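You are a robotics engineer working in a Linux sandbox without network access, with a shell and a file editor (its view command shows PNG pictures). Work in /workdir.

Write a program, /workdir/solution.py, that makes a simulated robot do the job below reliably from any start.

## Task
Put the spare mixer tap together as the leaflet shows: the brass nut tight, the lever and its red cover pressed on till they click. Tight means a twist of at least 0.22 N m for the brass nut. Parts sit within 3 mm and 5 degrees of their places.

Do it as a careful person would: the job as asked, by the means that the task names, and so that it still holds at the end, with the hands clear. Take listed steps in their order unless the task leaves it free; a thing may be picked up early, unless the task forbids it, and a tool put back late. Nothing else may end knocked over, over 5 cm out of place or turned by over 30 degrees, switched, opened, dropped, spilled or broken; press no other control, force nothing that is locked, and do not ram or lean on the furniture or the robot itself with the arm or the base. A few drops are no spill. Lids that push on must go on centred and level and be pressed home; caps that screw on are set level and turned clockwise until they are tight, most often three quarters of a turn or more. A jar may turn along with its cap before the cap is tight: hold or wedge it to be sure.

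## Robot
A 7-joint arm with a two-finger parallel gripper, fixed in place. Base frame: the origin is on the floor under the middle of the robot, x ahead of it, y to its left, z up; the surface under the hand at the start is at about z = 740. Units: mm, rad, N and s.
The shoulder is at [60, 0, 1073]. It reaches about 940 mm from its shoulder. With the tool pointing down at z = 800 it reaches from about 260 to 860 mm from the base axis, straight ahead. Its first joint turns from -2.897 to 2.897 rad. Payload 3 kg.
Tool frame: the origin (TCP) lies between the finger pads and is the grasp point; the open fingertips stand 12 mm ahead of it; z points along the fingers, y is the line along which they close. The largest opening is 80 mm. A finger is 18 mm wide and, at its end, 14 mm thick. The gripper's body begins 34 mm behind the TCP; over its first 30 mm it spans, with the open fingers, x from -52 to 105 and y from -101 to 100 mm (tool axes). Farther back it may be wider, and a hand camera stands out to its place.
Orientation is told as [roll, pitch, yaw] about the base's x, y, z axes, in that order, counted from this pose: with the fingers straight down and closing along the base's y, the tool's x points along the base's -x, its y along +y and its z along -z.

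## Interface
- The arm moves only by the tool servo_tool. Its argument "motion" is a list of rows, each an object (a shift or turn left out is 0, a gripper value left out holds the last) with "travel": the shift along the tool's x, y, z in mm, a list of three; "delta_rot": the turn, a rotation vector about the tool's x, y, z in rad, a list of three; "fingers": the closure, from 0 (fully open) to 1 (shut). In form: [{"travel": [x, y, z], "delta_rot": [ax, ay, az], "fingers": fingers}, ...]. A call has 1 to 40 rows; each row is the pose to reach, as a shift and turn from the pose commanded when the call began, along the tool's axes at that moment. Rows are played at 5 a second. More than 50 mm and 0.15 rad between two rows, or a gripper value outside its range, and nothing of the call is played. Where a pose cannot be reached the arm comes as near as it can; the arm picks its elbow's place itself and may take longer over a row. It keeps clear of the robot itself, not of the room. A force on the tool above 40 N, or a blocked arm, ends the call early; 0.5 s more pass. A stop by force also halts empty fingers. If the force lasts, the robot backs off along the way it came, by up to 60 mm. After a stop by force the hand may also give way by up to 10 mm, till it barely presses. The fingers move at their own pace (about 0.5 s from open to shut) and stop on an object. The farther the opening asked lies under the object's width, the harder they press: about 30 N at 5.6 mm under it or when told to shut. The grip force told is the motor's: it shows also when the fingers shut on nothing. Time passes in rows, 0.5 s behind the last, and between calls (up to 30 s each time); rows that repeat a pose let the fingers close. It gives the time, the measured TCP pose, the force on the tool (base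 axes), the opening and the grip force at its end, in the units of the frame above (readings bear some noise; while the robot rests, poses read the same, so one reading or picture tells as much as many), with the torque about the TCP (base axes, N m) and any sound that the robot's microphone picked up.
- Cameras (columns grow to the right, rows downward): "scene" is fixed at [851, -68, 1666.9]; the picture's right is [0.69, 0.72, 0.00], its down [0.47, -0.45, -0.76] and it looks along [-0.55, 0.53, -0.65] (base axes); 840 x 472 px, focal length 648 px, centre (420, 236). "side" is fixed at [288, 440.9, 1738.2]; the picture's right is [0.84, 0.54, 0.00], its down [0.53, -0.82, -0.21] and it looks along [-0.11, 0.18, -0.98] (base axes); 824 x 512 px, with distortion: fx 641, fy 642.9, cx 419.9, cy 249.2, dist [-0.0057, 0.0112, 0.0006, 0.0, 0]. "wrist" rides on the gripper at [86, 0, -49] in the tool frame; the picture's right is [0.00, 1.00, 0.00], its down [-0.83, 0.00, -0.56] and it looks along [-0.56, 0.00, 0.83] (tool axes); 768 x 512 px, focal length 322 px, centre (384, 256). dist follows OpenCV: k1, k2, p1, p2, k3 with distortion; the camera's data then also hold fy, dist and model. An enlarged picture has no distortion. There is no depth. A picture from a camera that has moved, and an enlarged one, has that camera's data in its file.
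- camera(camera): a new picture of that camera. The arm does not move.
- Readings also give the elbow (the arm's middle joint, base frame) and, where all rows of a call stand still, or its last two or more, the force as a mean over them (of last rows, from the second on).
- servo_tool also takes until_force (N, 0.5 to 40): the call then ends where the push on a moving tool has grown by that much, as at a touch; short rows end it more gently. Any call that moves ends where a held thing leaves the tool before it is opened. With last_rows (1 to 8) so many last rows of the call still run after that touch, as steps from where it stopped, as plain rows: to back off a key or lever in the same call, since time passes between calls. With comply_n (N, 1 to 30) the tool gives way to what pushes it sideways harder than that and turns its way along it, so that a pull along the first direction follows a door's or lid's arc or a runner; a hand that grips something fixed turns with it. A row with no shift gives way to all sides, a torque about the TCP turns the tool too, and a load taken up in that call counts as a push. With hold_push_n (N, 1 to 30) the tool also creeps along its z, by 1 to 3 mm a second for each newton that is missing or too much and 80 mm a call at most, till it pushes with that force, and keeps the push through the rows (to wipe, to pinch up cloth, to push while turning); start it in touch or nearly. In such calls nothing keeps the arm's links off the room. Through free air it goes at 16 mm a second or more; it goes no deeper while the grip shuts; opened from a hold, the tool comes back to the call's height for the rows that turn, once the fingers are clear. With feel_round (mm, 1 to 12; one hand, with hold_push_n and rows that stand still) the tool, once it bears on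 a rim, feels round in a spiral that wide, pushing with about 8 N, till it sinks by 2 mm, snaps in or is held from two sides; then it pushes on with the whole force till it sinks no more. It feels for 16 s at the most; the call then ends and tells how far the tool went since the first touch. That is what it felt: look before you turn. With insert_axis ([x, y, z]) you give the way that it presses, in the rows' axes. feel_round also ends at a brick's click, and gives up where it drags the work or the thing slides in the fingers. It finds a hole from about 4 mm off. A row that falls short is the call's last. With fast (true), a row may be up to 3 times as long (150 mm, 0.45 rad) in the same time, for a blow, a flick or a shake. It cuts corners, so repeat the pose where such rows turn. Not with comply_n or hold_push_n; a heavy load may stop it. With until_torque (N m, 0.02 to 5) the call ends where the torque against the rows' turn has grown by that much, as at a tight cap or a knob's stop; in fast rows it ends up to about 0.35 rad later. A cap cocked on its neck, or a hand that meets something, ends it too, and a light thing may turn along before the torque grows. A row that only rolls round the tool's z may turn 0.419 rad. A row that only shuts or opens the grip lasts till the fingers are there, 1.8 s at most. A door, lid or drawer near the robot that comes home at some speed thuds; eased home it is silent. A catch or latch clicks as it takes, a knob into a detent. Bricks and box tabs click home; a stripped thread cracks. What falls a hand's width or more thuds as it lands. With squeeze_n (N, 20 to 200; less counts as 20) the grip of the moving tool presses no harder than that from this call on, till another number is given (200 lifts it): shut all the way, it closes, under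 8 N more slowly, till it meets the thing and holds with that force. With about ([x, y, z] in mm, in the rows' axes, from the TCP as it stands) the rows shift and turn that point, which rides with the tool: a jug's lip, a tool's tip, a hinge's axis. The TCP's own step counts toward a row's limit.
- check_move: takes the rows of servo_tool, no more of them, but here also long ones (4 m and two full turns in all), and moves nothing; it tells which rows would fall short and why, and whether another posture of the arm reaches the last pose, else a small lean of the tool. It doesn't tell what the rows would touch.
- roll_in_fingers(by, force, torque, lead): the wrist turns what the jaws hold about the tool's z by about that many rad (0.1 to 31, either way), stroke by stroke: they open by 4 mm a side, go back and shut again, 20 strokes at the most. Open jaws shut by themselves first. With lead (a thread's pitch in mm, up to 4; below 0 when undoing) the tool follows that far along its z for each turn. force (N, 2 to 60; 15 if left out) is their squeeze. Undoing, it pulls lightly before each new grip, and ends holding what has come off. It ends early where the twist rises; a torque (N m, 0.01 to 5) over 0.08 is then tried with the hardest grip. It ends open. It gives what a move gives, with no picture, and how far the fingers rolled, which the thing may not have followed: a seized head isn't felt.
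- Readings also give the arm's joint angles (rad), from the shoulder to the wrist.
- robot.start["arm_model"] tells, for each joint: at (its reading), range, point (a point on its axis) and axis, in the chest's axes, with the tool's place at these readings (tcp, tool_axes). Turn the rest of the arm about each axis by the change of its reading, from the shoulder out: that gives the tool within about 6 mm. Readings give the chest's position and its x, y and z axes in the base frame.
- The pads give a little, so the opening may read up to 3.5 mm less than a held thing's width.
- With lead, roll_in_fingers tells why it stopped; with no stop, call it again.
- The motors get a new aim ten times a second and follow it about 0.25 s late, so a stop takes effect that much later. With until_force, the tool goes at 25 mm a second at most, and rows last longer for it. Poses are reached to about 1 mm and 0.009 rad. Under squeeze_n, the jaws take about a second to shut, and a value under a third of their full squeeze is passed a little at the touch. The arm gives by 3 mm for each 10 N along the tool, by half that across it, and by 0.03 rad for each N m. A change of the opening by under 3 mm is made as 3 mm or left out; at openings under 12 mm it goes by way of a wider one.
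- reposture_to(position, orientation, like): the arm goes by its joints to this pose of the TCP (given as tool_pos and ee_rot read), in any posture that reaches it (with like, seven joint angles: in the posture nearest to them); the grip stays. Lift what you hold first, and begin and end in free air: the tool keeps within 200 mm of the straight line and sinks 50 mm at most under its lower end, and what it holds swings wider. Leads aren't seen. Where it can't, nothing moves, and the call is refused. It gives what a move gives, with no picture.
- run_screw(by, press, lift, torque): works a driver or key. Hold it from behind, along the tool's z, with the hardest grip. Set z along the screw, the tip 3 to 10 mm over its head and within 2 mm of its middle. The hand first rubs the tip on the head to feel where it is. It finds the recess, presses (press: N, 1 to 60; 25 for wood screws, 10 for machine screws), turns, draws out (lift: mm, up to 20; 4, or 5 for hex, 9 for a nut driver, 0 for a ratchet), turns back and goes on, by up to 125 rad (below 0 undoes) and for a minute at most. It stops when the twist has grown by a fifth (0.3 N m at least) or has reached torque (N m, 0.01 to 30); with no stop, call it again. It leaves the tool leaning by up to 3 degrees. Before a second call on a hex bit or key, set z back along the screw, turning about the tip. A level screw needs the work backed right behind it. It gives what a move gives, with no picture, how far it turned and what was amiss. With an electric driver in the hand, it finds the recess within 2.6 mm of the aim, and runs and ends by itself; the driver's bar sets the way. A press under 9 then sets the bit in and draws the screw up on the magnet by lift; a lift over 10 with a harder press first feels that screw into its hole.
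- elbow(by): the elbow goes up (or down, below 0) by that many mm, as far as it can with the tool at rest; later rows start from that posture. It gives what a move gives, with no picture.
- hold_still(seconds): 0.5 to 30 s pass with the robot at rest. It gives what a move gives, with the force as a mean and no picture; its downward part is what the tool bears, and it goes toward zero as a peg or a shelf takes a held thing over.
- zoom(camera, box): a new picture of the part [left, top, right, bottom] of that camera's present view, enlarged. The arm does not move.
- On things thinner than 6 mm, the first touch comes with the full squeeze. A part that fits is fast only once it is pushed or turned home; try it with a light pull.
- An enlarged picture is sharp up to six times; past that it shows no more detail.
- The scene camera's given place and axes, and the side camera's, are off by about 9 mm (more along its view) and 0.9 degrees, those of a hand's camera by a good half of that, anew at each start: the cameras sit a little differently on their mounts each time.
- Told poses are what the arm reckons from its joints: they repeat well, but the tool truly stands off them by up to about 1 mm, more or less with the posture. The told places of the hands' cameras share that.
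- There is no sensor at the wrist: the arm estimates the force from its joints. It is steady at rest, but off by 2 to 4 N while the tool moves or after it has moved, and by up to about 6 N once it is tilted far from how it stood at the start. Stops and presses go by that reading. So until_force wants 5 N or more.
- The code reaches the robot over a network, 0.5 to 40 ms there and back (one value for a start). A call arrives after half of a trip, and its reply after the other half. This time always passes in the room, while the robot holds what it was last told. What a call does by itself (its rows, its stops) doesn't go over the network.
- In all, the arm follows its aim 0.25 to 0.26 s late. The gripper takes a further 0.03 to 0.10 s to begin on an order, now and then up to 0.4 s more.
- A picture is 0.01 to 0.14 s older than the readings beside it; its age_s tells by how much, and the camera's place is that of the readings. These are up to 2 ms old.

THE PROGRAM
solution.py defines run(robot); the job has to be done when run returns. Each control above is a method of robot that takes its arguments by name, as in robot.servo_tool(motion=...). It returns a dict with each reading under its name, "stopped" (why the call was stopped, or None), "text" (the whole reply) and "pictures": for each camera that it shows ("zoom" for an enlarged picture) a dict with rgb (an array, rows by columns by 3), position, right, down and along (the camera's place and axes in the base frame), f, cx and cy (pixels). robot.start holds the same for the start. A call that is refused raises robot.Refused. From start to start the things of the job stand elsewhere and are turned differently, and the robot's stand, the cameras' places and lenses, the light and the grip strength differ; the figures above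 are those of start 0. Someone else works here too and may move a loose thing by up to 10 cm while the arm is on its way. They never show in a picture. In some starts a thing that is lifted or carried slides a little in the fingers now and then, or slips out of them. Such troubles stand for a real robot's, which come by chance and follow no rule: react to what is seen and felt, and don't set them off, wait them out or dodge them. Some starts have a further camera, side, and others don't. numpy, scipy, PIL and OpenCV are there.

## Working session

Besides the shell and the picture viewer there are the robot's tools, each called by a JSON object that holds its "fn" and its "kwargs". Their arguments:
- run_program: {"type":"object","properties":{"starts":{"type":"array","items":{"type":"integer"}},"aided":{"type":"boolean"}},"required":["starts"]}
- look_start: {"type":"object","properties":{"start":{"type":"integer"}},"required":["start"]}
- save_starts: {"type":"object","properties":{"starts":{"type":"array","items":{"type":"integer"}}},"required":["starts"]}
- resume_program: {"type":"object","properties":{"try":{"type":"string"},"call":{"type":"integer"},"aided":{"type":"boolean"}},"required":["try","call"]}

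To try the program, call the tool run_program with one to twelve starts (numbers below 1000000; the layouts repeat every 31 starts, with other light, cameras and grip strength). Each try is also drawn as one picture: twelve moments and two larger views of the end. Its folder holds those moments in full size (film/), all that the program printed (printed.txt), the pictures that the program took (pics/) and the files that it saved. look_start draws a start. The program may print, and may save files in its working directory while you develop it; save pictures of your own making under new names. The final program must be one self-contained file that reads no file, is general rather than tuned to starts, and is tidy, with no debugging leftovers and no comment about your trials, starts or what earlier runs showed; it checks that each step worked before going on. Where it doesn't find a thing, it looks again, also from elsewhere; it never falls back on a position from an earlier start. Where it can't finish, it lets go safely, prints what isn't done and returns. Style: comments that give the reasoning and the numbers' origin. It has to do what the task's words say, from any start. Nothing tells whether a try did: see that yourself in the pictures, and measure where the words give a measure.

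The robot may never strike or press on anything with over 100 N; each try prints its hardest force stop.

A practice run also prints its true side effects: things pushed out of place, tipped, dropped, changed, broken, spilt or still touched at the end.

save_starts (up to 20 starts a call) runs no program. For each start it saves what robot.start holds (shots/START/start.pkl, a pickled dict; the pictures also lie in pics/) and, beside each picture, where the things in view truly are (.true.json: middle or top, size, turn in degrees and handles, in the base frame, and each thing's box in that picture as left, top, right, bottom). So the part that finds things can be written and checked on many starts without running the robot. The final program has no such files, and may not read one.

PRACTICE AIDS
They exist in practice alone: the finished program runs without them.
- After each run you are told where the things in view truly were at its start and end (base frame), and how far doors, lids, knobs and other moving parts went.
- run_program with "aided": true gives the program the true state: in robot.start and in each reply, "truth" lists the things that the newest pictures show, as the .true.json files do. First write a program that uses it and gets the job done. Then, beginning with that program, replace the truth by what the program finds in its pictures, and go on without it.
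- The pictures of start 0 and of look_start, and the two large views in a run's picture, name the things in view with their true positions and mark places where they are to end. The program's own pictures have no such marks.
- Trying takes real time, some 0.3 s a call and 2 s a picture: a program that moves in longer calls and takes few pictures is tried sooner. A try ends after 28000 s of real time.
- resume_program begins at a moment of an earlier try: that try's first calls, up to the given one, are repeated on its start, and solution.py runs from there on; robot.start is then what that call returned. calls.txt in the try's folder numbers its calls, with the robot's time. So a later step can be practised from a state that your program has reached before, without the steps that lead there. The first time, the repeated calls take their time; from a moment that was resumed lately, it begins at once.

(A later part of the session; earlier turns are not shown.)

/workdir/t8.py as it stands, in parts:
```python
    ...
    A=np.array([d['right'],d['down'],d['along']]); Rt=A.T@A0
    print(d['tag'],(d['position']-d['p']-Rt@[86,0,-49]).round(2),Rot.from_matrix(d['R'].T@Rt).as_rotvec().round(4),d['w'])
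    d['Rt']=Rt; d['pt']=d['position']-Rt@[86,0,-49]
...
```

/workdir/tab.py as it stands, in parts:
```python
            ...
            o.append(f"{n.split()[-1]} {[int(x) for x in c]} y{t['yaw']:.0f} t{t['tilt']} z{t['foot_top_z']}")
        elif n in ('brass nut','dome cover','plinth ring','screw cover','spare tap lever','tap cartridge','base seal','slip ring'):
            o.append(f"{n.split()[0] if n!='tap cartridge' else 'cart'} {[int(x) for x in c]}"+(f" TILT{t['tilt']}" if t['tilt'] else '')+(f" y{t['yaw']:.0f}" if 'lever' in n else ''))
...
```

View /workdir/pics/m1.png

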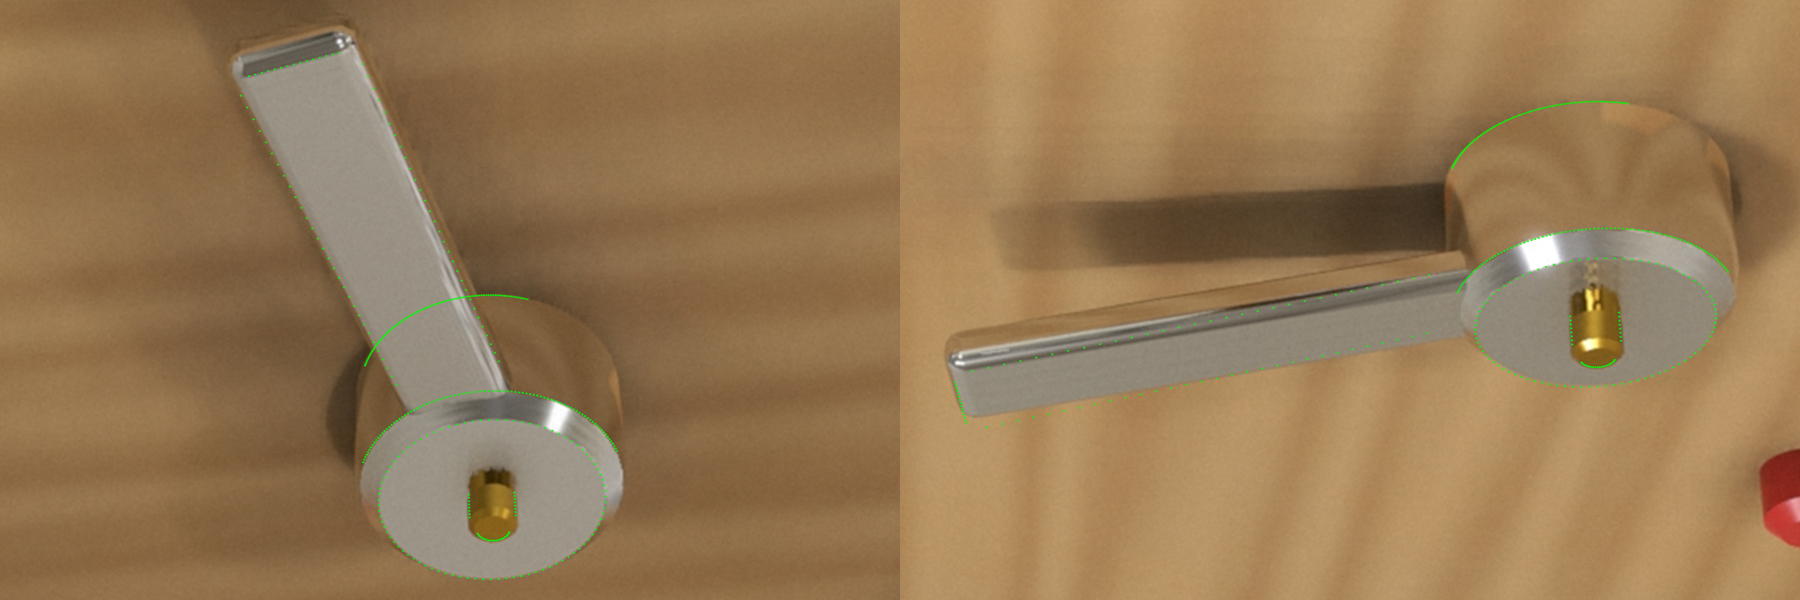

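```bash
cd /workdir; cat > src/a_base.py <<'E'
"""Puts the spare mixer tap together as its leaflet shows.

All measuring is done with the hand camera. Colours tell roughly where a part is; the edges of a model of
the part then tell its pose to a fraction of a millimetre. Lengths are in mm, angles in rad, forces in N.
"""
import itertools

import cv2
import numpy as np
from scipy.ndimage import gaussian_filter1d, maximum_filter
from scipy.spatial.transform import Rotation
from scipy.stats import norm, qmc

TABLE = 740.0                       # height of the bench, as the task gives it
X, Y, Z = np.eye(3)


class Trouble(Exception):
    """A step did not work out; the text says what."""


# ---------------------------------------------------------------------------------------------- geometry

def unit(v):
    v = np.asarray(v, float)
    return v / (np.linalg.norm(v, axis=-1, keepdims=True) + 1e-12)


def turn(vector):
    return Rotation.from_rotvec(vector).as_matrix()


def turn_of(matrix):
    return Rotation.from_matrix(matrix).as_rotvec()


def heading(v):
    return float(np.arctan2(v[1], v[0]))


def level(angle):
    return np.array([np.cos(angle), np.sin(angle), 0.0])


def wrap(angle):
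    return (angle + np.pi) % (2 * np.pi) - np.pi


def angle_between(a, b):
    return float(np.arccos(np.clip(unit(a) @ unit(b), -1, 1)))


def turn_onto(a, b):
    """The smallest turn that takes direction a to direction b."""
    axis = np.cross(a, b)
    if np.linalg.norm(axis) < 1e-9:
        axis = np.cross(a, X if abs(unit(a)[0]) < 0.9 else Y)
    return turn(unit(axis) * angle_between(a, b))


def ramp(value, low, high):
    return np.clip((value - low) / (high - low), 0, 1)


class Pose:
    """A rigid placement. Called with points, it places them."""

    def __init__(self, R=np.eye(3), t=(0, 0, 0)):
        self.R, self.t = np.array(R, float), np.array(t, float)

    def __call__(self, points):
        return np.asarray(points, float) @ self.R.T + self.t

    def __matmul__(self, other):
        return Pose(self.R @ other.R, self(other.t))

    def inv(self):
        return Pose(self.R.T, -self.t @ self.R)

    def shifted(self, by):
        return Pose(self.R, self.t + by)

    def twisted(self, twist):
        """Shifted by twist[:3] and turned about its own origin by twist[3:]."""
        return Pose(turn(twist[3:6]) @ self.R, self.t + twist[:3])

    def toward(self, other, share):
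        return self.twisted(share * np.r_[other.t - self.t, turn_of(other.R @ self.R.T)])

    @property
    def axis(self):
        return self.R[:, 2]

    @property
    def tilt(self):
        return angle_between(self.axis, Z)

    @property
    def yaw(self):
        return heading(self.R[:, 0])


def standing(place, yaw=0.0):
    return Pose(turn(Z * yaw), place)


def fingers_down(yaw):
    """Tool axes with the fingers straight down; the hand camera then looks along the heading `yaw`."""
    return turn(Z * yaw) @ np.diag([-1.0, 1.0, -1.0])

E
cat > src/b_shapes.py <<'E'

# ------------------------------------------------------------------------------------------------ shapes

class Turned:
    """A solid of revolution.

    `outline` runs (radius, height) from the bottom outward, up and back in. `rims` are the indices of the
    corners that show as a crisp circle.
    """
    CELL = 0.25

    def __init__(self, outline, stuff, rims=(), at=(0, 0, 0), axis=Z):
        self.outline, self.stuff, self.rims = np.array(outline, float), stuff, rims
        self.frame = Pose(turn_onto(Z, axis), at)
        self.low = self.outline[:, 1].min()
        cells = (self.outline - [0, self.low]) / self.CELL
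        self.section = np.zeros(np.ceil(cells.max(0)[::-1]).astype(int) + 2, np.uint8)
        cv2.fillPoly(self.section, [np.round(cells).astype(np.int32)], 1)

    def faces(self):
        """Each piece of the outline with its outward normal, as (radial, axial)."""
        for a, b in zip(self.outline, np.roll(self.outline, -1, 0)):
            if a[0] + b[0] > 0:
                yield a, b, unit([b[1] - a[1], a[0] - b[0]])

    def holds(self, points):
        q = self.frame.inv()(points)
        col = np.round(np.hypot(q[..., 0], q[..., 1]) / self.CELL).astype(int)
        row = np.round((q[..., 2] - self.low) / self.CELL).astype(int)
        rows, cols = self.section.shape
        return (row >= 0) & (self.section[np.clip(row, 0, rows - 1), np.minimum(col, cols - 1)] > 0)

    def skin(self, step):
        points, normals = [], []
        for a, b, n in self.faces():
            count = max(1, round(np.linalg.norm(b - a) / step))
            for r, h in a + np.outer((np.arange(count) + 0.5) / count, b - a):
                out = ring(max(6, round(2 * np.pi * r / step)))
                points.append(r * out + h * Z)
                normals.append(n[0] * out + n[1] * Z)
        return self.frame(np.vstack(points)), np.vstack(normals) @ self.frame.R.T

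    def edges(self, eye, up, step):
        """Points on the edges that a camera at `eye` may see, and the edges' directions there."""
        eye, up = self.frame.inv()(eye), up @ self.frame.R
        points, along = [np.zeros((0, 3))], [np.zeros((0, 3))]
        for r, h in self.outline[list(self.rims)]:
            out = ring(max(16, round(2 * np.pi * r / step)))
            points.append(r * out + h * Z)
            along.append(np.cross(Z, out))
        for a, b, n in self.faces():
            length = np.linalg.norm(b - a)
            if n[0] < 0.9 or length < 4:
                continue
            out = ring(360)
            normals = n[0] * out + n[1] * Z
            to_eye = unit(eye - (a[0] + b[0]) / 2 * out - (a[1] + b[1]) / 2 * Z)
            facing = (normals * to_eye).sum(1)
            lines = np.sign(facing) != np.sign(np.roll(facing, 1))
            if self.stuff == 'chrome':
                # Chrome mirrors the bench below the horizon and the room above it. That border is sharper
                # than the outline. The bench's edge lies about 0.1 rad under the true horizon.
                rise = (2 * facing[:, None] * normals - to_eye) @ up + 0.1
                lines |= (np.sign(rise) != np.sign(np.roll(rise, 1))) & (facing > 0.25) & (abs(up[2]) < 0.6)
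            count = max(2, round(length / step))
            profile = a + np.outer((np.arange(count) + 0.5) / count, b - a)
            for o in out[lines]:
                points.append(np.outer(profile[:, 0], o) + np.outer(profile[:, 1], Z))
                along.append(np.tile(unit((b - a)[0] * o + (b - a)[1] * Z), (count, 1)))
        return self.frame(np.vstack(points)), np.vstack(along) @ self.frame.R.T


class Block:
    """A box between two corners. Of its edges only those round its top are taken as crisp."""

    def __init__(self, low, high, stuff, frame=Pose(), rounding=0.0):
        self.half = (np.array(high, float) - low) / 2
        self.frame = frame @ Pose(t=np.array(low) + self.half)
        self.stuff, self.rounding = stuff, rounding

    def holds(self, points):
        return (abs(self.frame.inv()(points)) < self.half - 0.3 * self.rounding).all(-1)

    def distance(self, points):
        beyond = abs(self.frame.inv()(points)) - self.half
        return np.linalg.norm(np.maximum(beyond, 0), axis=-1) + np.minimum(beyond.max(-1), 0)

    def skin(self, step):
        points, normals = [], []
        for k, side in itertools.product(range(3), (-1, 1)):
            ticks = [np.linspace(-h, h, max(2, round(2 * h / step) + 1)) for h in self.half]
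            ticks[k] = [side * self.half[k]]
            points.append(np.stack(np.meshgrid(*ticks), -1).reshape(-1, 3))
            normals.append(np.tile(side * np.eye(3)[k], (len(points[-1]), 1)))
        return self.frame(np.vstack(points)), np.vstack(normals) @ self.frame.R.T

    def edges(self, eye, up, step):
        corners = (self.half - 0.3 * self.rounding) * [[-1, -1, 1], [1, -1, 1], [1, 1, 1], [-1, 1, 1]]
        return Lines(self.frame(np.stack([corners, np.roll(corners, -1, 0)], 1))).edges(eye, up, step)


class Lines:
    """Straight edges without a body."""

    def __init__(self, ends):
        self.ends = np.array(ends, float)

    def holds(self, points):
        return np.zeros(points.shape[:-1], bool)

    def edges(self, eye, up, step):
        points, along = [], []
        for a, b in self.ends:
            count = max(2, round(np.linalg.norm(b - a) / step))
            points.append(a + np.outer((np.arange(count) + 0.5) / count, b - a))
            along.append(np.tile(unit(b - a), (count, 1)))
        return np.vstack(points), np.vstack(along)


def ring(count):
    angles = np.arange(count) * 2 * np.pi / count
    return np.c_[np.cos(angles), np.sin(angles), np.zeros(count)]


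def rod(start, end, radius, stuff):
    span = np.array(end, float) - start
    length = np.linalg.norm(span)
    return Turned([(0, 0), (radius, 0), (radius, length), (0, length)], stuff, at=start, axis=span)


def washer(inner, outer, height, stuff):
    return Turned([(inner, 0), (outer, 0), (outer, height), (inner, height)], stuff, rims=(0, 1, 2, 3))


class Shape:
    """A rigid thing made of solids, with points spread over its surface."""
    SIGHT = np.r_[0.9:12:0.9, 12:60:2.4, 60:160:5]       # where a line of sight is tested for cover

    def __init__(self, *solids, step=3.0):
        self.solids = solids
        bodies = [s for s in solids if not isinstance(s, Lines)]
        skins = [s.skin(step) for s in bodies]
        points, normals = (np.vstack(v) for v in zip(*skins))
        stuff = np.concatenate([[s.stuff] * len(p) for s, (p, _) in zip(bodies, skins)])
        bare = ~self.holds(points + 0.8 * normals)
        self.points, self.normals, self.stuff = points[bare], normals[bare], stuff[bare]
        self.middle = (self.points.min(0) + self.points.max(0)) / 2

    def holds(self, points):
        return np.any([s.holds(points) for s in self.solids], 0)

    def hides(self, points, eye):
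        return self.holds(points[:, None] + unit(eye - points)[:, None] * self.SIGHT[:, None]).any(1)

    def edges(self, eye, up, step):
        points, along = (np.vstack(v) for v in zip(*[s.edges(eye, up, step) for s in self.solids]))
        seen = ~self.hides(points, eye)
        return points[seen], along[seen]


# The kit's sizes were measured with the hand camera. Each part's origin is the middle of its bottom face,
# z is up as it sits in the tap, and the spout's pipe and the lever's handle point along -x.
PLATE_TOP, POST_TOP = 10.0, 115.0
BODY = Shape(
    Turned([(0, PLATE_TOP), (20.5, PLATE_TOP), (20.5, 99), (20.5, 114), (19.6, POST_TOP), (18.4, POST_TOP),
            (18.2, 85), (0, 85)], 'brass', rims=(2, 4, 5)),
    Block((-49.3, -49.3, 0), (49.3, 49.3, PLATE_TOP), 'dark', rounding=1.0),
    Block((-71.3, -12, 0), (-49, 12, 1.7), 'chrome'), Block((49, -12, 0), (71.3, 12, 1.7), 'chrome'), step=4.0)

SHAPES = {
    'base seal': Shape(washer(21.5, 28.6, 5, 'black')),
    'plinth ring': Shape(Turned([(21.3, 0), (29.6, 0), (28.3, 14), (21.3, 14)], 'chrome', rims=(1, 2, 3))),
    'slip ring': Shape(washer(21.1, 28.2, 5, 'white')),
    'spout': Shape(
        Turned([(21.1, 0), (27.5, 0), (27.5, 55), (21.1, 55)], 'chrome', rims=(0, 1, 2, 3)),
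        rod((-26, 0, 26), (-143, 0, 76.5), 9.8, 'chrome'), rod((-143, 0, 76.5), (-158, 0, 76), 9.8, 'chrome'),
        rod((-158, 0, 76), (-164, 0, 63), 9.8, 'chrome'), rod((-164, 0, 63), (-164, 0, 50), 9.8, 'chrome'),
        Turned([(0, 40), (11.5, 40), (11.5, 51), (0, 51)], 'chrome', rims=(1, 2), at=(-164, 0, 0))),
    'cartridge': Shape(
        Turned([(0, 0), (16, 0), (17.4, 1.5), (17.4, 34), (0, 34)], 'blue', rims=(2, 3)),
        Turned([(0, 34), (11.5, 34), (11.5, 49), (10.5, 50), (0, 50)], 'white', rims=(1, 2)),
        Turned([(0, 50), (4.5, 50), (4.5, 67), (3.5, 68), (0, 68)], 'white', rims=(1, 3)), step=2.0),
    'brass nut': Shape(Turned([(21, 0), (25, 0), (25, 16), (24.2, 17), (12.4, 17), (12.4, 12), (21, 12)],
                              'brass', rims=(0, 1, 3, 4, 5))),
    'dome cover': Shape(Turned([(26.5, 0), (29, 0), (29, 24), (27.5, 29), (24, 33), (18.5, 35.3), (12.7, 36),
                                (12.7, 33), (22, 31), (26.5, 24)], 'chrome', rims=(0, 1, 6))),
    'lever': Shape(
        Turned([(0, 0), (21.4, 0), (21.4, 23), (18.1, 26), (0, 26)], 'chrome', rims=(1, 2, 3)),
        Turned([(0, 26), (3.7, 26), (3.7, 31), (2.7, 32), (0, 32)], 'brass', rims=(3,)),
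        Block((-80, -9, -6.5), (0, 9, 0), 'chrome', Pose(turn(Y * 0.19), (-18, 0, 21)), rounding=2.0), step=2.5),
    'red cover': Shape(Turned([(0, 0), (9, 0), (9, 9.7), (6, 13), (0, 13)], 'red', rims=(1, 2, 3)), step=2.0),
}


def finger_edges(opening):
    """The crisp edges of both fingers as the hand camera sees them, in the tool frame."""
    ends = np.array([[(7.6, 1.5, 10.3), (7.6, 13, 10.3)],         # outline of the tip
                     [(8.4, 9.3, -5), (7.7, 9.6, 8.5)],           # black pad against white finger
                     [(-8.7, 0.8, -5.7), (-8.7, 7.3, -5.7)],      # far edge of the pad's back
                     [(-8.7, 0, -5), (-8.7, 0, 0)],               # far edge of the pad's face
                     [(-7.5, 8.1, -5.9), (7, 8.1, -5.9)]])        # pad's back against the finger
    ends = ends + [0, opening / 2, 0]
    return Lines(np.vstack([ends, ends * [1, -1, 1]]))


def finger_blocks(opening):
    """Pads and shanks of both fingers in the tool frame: 18 wide, 14 thick, ending 12 past the TCP."""
    blocks = []
    for side in (1, -1):
        for inner, outer, half, back, front in ((0, 14.5, 9, -7, 12), (8, 26, 10.5, -36, -7)):
            y = sorted(side * (opening / 2 + np.array([inner, outer])))
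            blocks.append(Block((-half, y[0], back), (half, y[1], front), 'black'))
    return blocks

E
cat > src/c_vision.py <<'E'

# ---------------------------------------------------------------------------------------------- pictures

# The hand camera's place in the tool frame as the task gives it: columns are right, down and along.
MOUNT = Pose(turn(Y * -0.598) @ np.array([[0, -1, 0], [1, 0, 0], [0, 0, 1]]), (85.8, 0, -49))


def log_colours(rgb, blur):
    """Brightness, warmth (red over blue) and greenness. Light and colour cast only add constants to these."""
    c = np.log(cv2.GaussianBlur(rgb.astype(np.float32), (0, 0), blur) + 8)
    return np.dstack([c[..., :2].mean(2), c[..., 0] - c[..., 2], c[..., 1] - (c[..., 0] + c[..., 2]) / 2])


def bench_colour(rgb):
    c = log_colours(rgb, 1.0).reshape(-1, 3)
    wood = (c[:, 0] > 4.2) & (abs(c[:, 1] - 0.8) < 0.4) & (abs(c[:, 2] - 0.07) < 0.1)
    return np.median(c[wood], 0) if wood.mean() > 0.03 else None


def stuff_map(colours, stuff):
    """How much each pixel looks like the material, from 0 to 1. Colours are counted from the bench's.

    Measured (warmth, greenness): grey (-0.5, -0.04), brass (0.8 and more, 0.35), red (0.6, -0.55),
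    blue (-1.5, -0.1), teal (-0.9, 0.4). Dark wood has the bench's hue and is 0.7 to 0.9 darker.
    """
    light, warm, green = np.moveaxis(colours, -1, 0)
    if stuff in ('chrome', 'white', 'black'):
        grey = ramp(warm, -0.17, -0.33) * ramp(warm, -1.05, -0.85) * ramp(abs(green + 0.04), 0.22, 0.14)
        return grey * {'chrome': ramp(light, -1.3, -0.8), 'white': ramp(light, -0.25, 0.15),
                       'black': ramp(light, -0.35, -0.7)}[stuff]
    if stuff == 'brass':
        return ramp(green, 0.09, 0.18) * ramp(warm, 0.05, 0.3)
    if stuff == 'red':
        return ramp(green, -0.18, -0.32) * ramp(warm, -0.2, 0.05)
    if stuff == 'blue':
        return ramp(warm, -0.85, -1.1) * ramp(green, 0.15, 0.03)
    if stuff == 'teal':
        return ramp(green, 0.1, 0.2) * ramp(warm, -0.3, -0.5)
    wood = ramp(warm, -0.35, -0.2) * ramp(warm, 0.7, 0.5) * ramp(abs(green + 0.02), 0.18, 0.1)
    dark = np.maximum(ramp(light, -0.4, -0.65), ramp(green, -0.02, -0.045) * ramp(light, -0.05, -0.25))
    return wood * (dark if stuff == 'dark' else 1 - dark)


class View:
    """A picture and its camera. For the hand camera, `mount` replaces the told place on the gripper."""

    def __init__(self, picture, bench, mount=None, opening=80.0):
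        self.rgb = picture['rgb']
        self.focal = picture['f']
        self.centre = np.array([picture['cx'], picture['cy']]) - 0.5
        axes = Rotation.from_matrix(np.c_[picture['right'], picture['down'], picture['along']]).as_matrix()
        self.camera = Pose(axes, picture['position'])
        self.colours = (log_colours(self.rgb, 0.8) - bench).astype(np.float32)
        self.maps = {}
        self.fingers = []
        if mount is not None:
            self.tool = self.camera @ MOUNT.inv()
            self.camera = self.tool @ mount
            self.fingers = finger_blocks(opening)

    def project(self, points):
        q = self.camera.inv()(points)
        return self.centre + self.focal * q[..., :2] / np.maximum(q[..., 2:], 1e-3)

    def open_pixels(self):
        """1 where the picture shows the room, 0 where a finger is in the way."""
        if 'open' not in self.maps:
            mask = np.ones(self.rgb.shape[:2], np.float32)
            for block in self.fingers:
                corners = block.frame((block.half + 0.5) * list(itertools.product((-1, 1), repeat=3)))
                outline = cv2.convexHull(self.project(self.tool(corners)).astype(np.int32))
                cv2.fillConvexPoly(mask, outline, 0)
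            self.maps['open'] = mask
        return self.maps['open']

    def read(self, image, points):
        """The image's values where the points fall, 0 outside of it."""
        pixels = np.clip(self.project(points), -9, 9999).astype(np.float32).reshape(-1, 2)
        count = len(pixels)
        pixels = np.resize(pixels, (count // 1024 + 1, 1024, 2))     # remap takes no very long rows
        values = cv2.remap(image, pixels, None, cv2.INTER_LINEAR).reshape((-1,) + image.shape[2:])
        return values[:count].reshape(points.shape[:-1] + image.shape[2:])

    def likeness(self, stuff, points):
        if stuff not in self.maps:
            self.maps[stuff] = stuff_map(self.colours, stuff).astype(np.float32)
        return self.read(self.maps[stuff], points)

    def shows(self, points):
        """Which points fall inside the picture with no finger in front of them."""
        pixels = self.project(points)
        seen = ((pixels > 3) & (pixels < np.array(self.rgb.shape[1::-1]) - 4)).all(-1)
        if self.fingers:
            near, eye = self.tool.inv()(points), self.tool.inv()(self.camera.t)
            path = eye + unit(near - eye)[:, None] * np.arange(60.0, 130.0, 2.0)[:, None]
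            before = np.arange(60.0, 130.0, 2.0) < np.linalg.norm(near - eye, axis=1)[:, None] - 1
            seen &= ~(np.any([b.holds(path) for b in self.fingers], 0) & before).any(1)
        return seen


def shared_likeness(views, stuff, points):
    """The likeness at points in space, as a mean over the views that show them."""
    shown = [v.read(v.open_pixels(), points) for v in views]
    total = sum(v.likeness(stuff, points) * s for v, s in zip(views, shown))
    return total / np.maximum(sum(shown), min(len(views), 1.5))


# ------------------------------------------------------------------------------------------ edge fitting

TRIALS = norm.ppf(qmc.Halton(6, seed=0).random(3000) * 0.998 + 0.001)


class Clues:
    """The edges that one view shows near a model's edges.

    For each model point, `across` is the direction that crosses its edge in the picture, and `strength`
    tells how sharp a step in colour lies at each of the `offsets` (mm) along that direction.
    """

    def __init__(self, view, points, along, reach):
        self.view, self.points = view, points
        self.across = unit(np.cross(points - view.camera.t, along))
        self.offsets = np.linspace(-reach, reach, 81)
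        pixel = np.linalg.norm(points.mean(0) - view.camera.t) / view.focal if len(points) else 1.0
        self.pixel = pixel
        if not len(points):
            self.strength = np.zeros((0, 81))
            return
        line = points[:, None] + self.across[:, None] * self.offsets[:, None]
        # Three parallel scans, so that grain and edges that run another way count for little.
        scans = [view.read(view.colours, line + (along * k * max(pixel, 0.35))[:, None]) for k in (-2, 0, 2)]
        colours = np.mean(scans, 0) * [1.0, 1.5, 2.0]               # shadows change brightness but not hue
        step = self.offsets[1] - self.offsets[0]
        blur = max(0.8 * step, 0.7 * pixel, 0.1)
        slope = np.linalg.norm(gaussian_filter1d(colours, blur / step, axis=1, order=1, mode='nearest'), axis=2)
        jump = slope * 2.5 * np.hypot(blur, pixel) / step
        inside = view.read(np.ones(view.rgb.shape[:2], np.float32), line) > 0.99
        self.strength = jump * (maximum_filter(~inside, (1, 9)) == 0)

    def peaks(self, count=4):
        """Offsets and weights of the sharpest steps at each point."""
        s = self.strength
        before, at, after = s[:, :-2], s[:, 1:-1], s[:, 2:]
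        height = np.where((at > before) & (at >= after), at, 0)
        where = self.offsets[1:-1] + (self.offsets[1] - self.offsets[0]) * np.clip(
            0.5 * (after - before) / np.maximum(2 * at - before - after, 1e-6), -0.5, 0.5)
        best = np.argsort(-height, 1)[:, :count]
        height = np.take_along_axis(height, best, 1)
        return np.take_along_axis(where, best, 1), height ** 2 / (height ** 2 + 0.2 ** 2)

    def by_thing(self, origin):
        """How a twist of the thing about `origin` moves each point across its edge."""
        return np.c_[self.across, np.cross(self.points - origin, self.across)]

    def by_camera(self):
        """The same for a twist of the camera in its own axes."""
        R = self.view.camera.R
        return -self.by_thing(self.view.camera.t) @ np.kron(np.eye(2), R)

    def matched(self, within):
        where, weight = self.peaks()
        return (weight * (abs(where) < max(within, 1.2 * self.pixel))).max(1, initial=0)


def gather(view, shape, pose, reach, others=()):
    """Clues for a shape at a pose. `others` are (shape, pose) of things that may stand before it."""
    size = np.ptp(shape.points, axis=0).max()
    points, along = shape.edges(pose.inv()(view.camera.t), Z @ pose.R, min(max(size / 40, 0.8), 2.5))
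    points, along = pose(points), along @ pose.R.T
    seen = view.shows(points)
    for other, place in others:
        seen &= ~other.hides(place.inv()(points), place.inv()(view.camera.t))
    return Clues(view, points[seen], along[seen], reach)


def best_twist(effect, clues, spread, offset, reach):
    """The change of the unknowns that lays the most model points on edges.

    `effect` tells how each unknown moves each point, `spread` is each unknown's expected size and `offset`
    how far it has moved already. Many trial changes are scored; the best are polished by least squares.
    """
    where, weight = (np.vstack(v) for v in zip(*[c.peaks() for c in clues]))
    if len(where) < 12:
        return np.zeros(len(spread))
    effect, offset = effect * spread, offset / spread
    grid = np.linspace(-reach, reach, 61)
    table = (weight[..., None] * np.exp(-0.5 * ((where[..., None] - grid) / (reach / 7)) ** 2)).max(1)
    table[:, [0, -1]] = 0
    # Trials spread as the unknowns do, but no wider than the scans reach.
    shaping = np.linalg.inv(np.linalg.cholesky(
        np.eye(len(spread)) + effect[:, :6].T.dot(effect[:, :6]).trace() * 0 + effect.T @ effect / len(effect) / (0.3 * reach) ** 2))
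    trials = np.zeros((len(TRIALS), len(spread)))
    trials[1:, :6] = TRIALS[1:] * np.linspace(0.3, 1.2, len(TRIALS) - 1)[:, None]
    trials = trials @ shaping
    some = np.arange(0, len(effect), max(1, len(effect) // 300))
    cells = np.clip(np.rint((trials @ effect[some].T / reach + 1) * 30).astype(int), 0, 60)
    trials = trials[np.r_[0, np.argsort(-table[some, cells].sum(1))[:10]]]
    pixel = max(c.pixel for c in clues)
    stiffness = 12 / len(effect) ** 0.5 / 12        # points along one edge share their errors
    for width in np.maximum(reach * np.array([0.25, 0.2, 0.15, 0.12, 0.1, 0.08, 0.06]), max(0.7 * pixel, 0.12)):
        miss = where - (trials @ effect.T)[..., None]
        pull = weight * np.exp(-0.5 * (miss / width) ** 2)
        score = pull.max(2).sum(1) * stiffness - 0.1 * ((trials + offset) ** 2).sum(1)
        pull = pull / (pull.sum(2, keepdims=True) + 0.3) * stiffness / width ** 2
        normal = np.einsum('tn,ni,nj->tij', pull.sum(2), effect, effect, optimize=True) + np.eye(len(spread))
        trials = trials + np.linalg.solve(normal, ((pull * miss).sum(2) @ effect - trials - offset)[..., None])[..., 0]
    return trials[np.argmax(score)] * spread


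def fit(views, shape, pose, spread, axes=np.eye(3), reach=8.0, others=()):
    """Lays a shape's edges on the views' edges. Gives the pose and the share of the edges that was found.

    `spread` is how far the given pose may be off: three shifts and three turns along `axes`. With several
    views each may be off sideways by 0.002 rad, as the arm's own error differs from posture to posture.
    """
    to_world = np.kron(np.eye(2), axes)
    loose = 2 * len(views) if len(views) > 1 else 0
    spread = np.r_[np.maximum(spread, [0.01] * 3 + [1e-4] * 3), [0.002] * loose]
    offset = np.zeros(len(spread))
    cameras = [v.camera for v in views]
    floor = max(1.0, 4 * max(np.linalg.norm(pose.t - v.camera.t) / v.focal for v in views))
    for reach in np.maximum(reach * np.array([1, 0.7, 0.4, 0.2, 0.1]), floor):
        clues = [gather(v, shape, pose, reach, others) for v in views]
        effect = [np.c_[c.by_thing(pose.t) @ to_world, np.zeros((len(c.points), loose))] for c in clues]
        for k in range(loose // 2):
            effect[k][:, 6 + 2 * k:8 + 2 * k] = clues[k].by_camera()[:, 3:5]
        change = best_twist(np.vstack(effect), clues, spread, offset, reach)
        offset += change
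        pose = pose.twisted(to_world @ change[:6])
        for k in range(loose // 2):
            views[k].camera = cameras[k] @ Pose(turn(np.r_[offset[6 + 2 * k:8 + 2 * k], 0]))
    found = np.concatenate([gather(v, shape, pose, floor, others).matched(0.45) for v in views])
    for view, camera in zip(views, cameras):
        view.camera = camera
    return pose, float(found.sum() / max(len(found), 30))


def colour_match(views, shape, pose, others=()):
    """The share of the shape's surface that has the right colour in the views; None if too little shows."""
    likes = []
    for view in views:
        eye = pose.inv()(view.camera.t)
        to_eye = unit(eye - shape.points)
        facing = (shape.normals * to_eye).sum(1)
        mirrored_up = (2 * facing[:, None] * shape.normals - to_eye) @ (Z @ pose.R)
        # Chrome looks grey only where it mirrors the room, not the bench.
        index = np.flatnonzero((facing > 0.25) & ((shape.stuff != 'chrome') | (mirrored_up > 0.15)))
        index = index[::max(1, len(index) // 250)]
        points = pose(shape.points[index])
        seen = view.shows(points) & ~shape.hides(shape.points[index], eye)
        for other, place in others:
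            seen &= ~other.hides(place.inv()(points), place.inv()(view.camera.t))
        if seen.sum() >= max(6, 0.25 * len(index)):
            likes.append(np.concatenate([view.likeness(s, points[seen & (shape.stuff[index] == s)])
                                         for s in set(shape.stuff[index][seen])]).mean())
    return float(np.mean(likes)) if likes else None

E
cat > src/d_find0.py <<'E'

def post_candidates(views, centre, radius):
    """Places where a tall brass tube stands on a dark plate, the likeliest first."""
    ticks = np.arange(-radius, radius + 1, 6.0)
    floor = np.stack(np.meshgrid(centre[0] + ticks, centre[1] + ticks, [TABLE], indexing='ij'), -1)[:, :, 0]

    def mean(stuff, offsets):
        return np.mean([shared_likeness(views, stuff, floor + o) for o in offsets], 0)

    tube = mean('brass', [h * Z + o for h in (20, 45, 70, 95, 110) for o in ring(3) * 10])
    score = tube * (0.5 + mean('dark', ring(12) * 38 + PLATE_TOP * Z)) - mean('brass', ring(12) * 60 + 60 * Z)
    score[np.linalg.norm(floor[..., :2], axis=-1) > 900] = 0          # beyond the arm: the leaflet's drawings
    peaks = (score == maximum_filter(score, 15)) & (score > 0.35)
    return floor[peaks][np.argsort(-score[peaks])], np.sort(-score[peaks])
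E
cat > t12.py <<'E'
import pickle,time
exec(''.join(open(f'src/{n}.py').read() for n in ('a_base','b_shapes','c_vision','d_find0')))
np.set_printoptions(suppress=True,precision=2,linewidth=200)
for s in range(16):
    p=pickle.load(open(f'shots/{s}/start.pkl','rb'))['pictures']['scene']; t=time.time()
    v=View(p,bench_colour(p['rgb'])); c,sc=post_candidates([v],[300,300],900); print(s,c[:3,:2].tolist(),sc[:3],round(time.time()-t,1))
E
python3 t12.py
```

```text
0 [[222.0, 606.0]] [-1.22] 0.3
1 [[186.0, 612.0], [210.0, 696.0]] [-1.24 -0.43] 0.2
2 [[180.0, 672.0]] [-1.19] 0.2
3 [[594.0, -144.0]] [-1.22] 0.2
4 [[660.0, 12.0]] [-1.18] 0.2
5 [[252.0, 630.0]] [-1.33] 0.2
6 [[234.0, 618.0]] [-0.99] 0.2
7 [[444.0, 492.0]] [-1.33] 0.2
8 [[186.0, 666.0], [330.0, 714.0]] [-1.33 -0.39] 0.2
9 [[234.0, 600.0], [162.0, 444.0]] [-1.33 -0.44] 0.2
10 [[288.0, 654.0]] [-1.08] 0.2
11 [[528.0, 384.0]] [-1.25] 0.2
12 [[168.0, 636.0]] [-1.22] 0.2
13 [[462.0, 486.0]] [-1.32] 0.2
14 [[588.0, 0.0]] [-1.19] 0.2
15 [[570.0, 378.0]] [-1.29] 0.2
```

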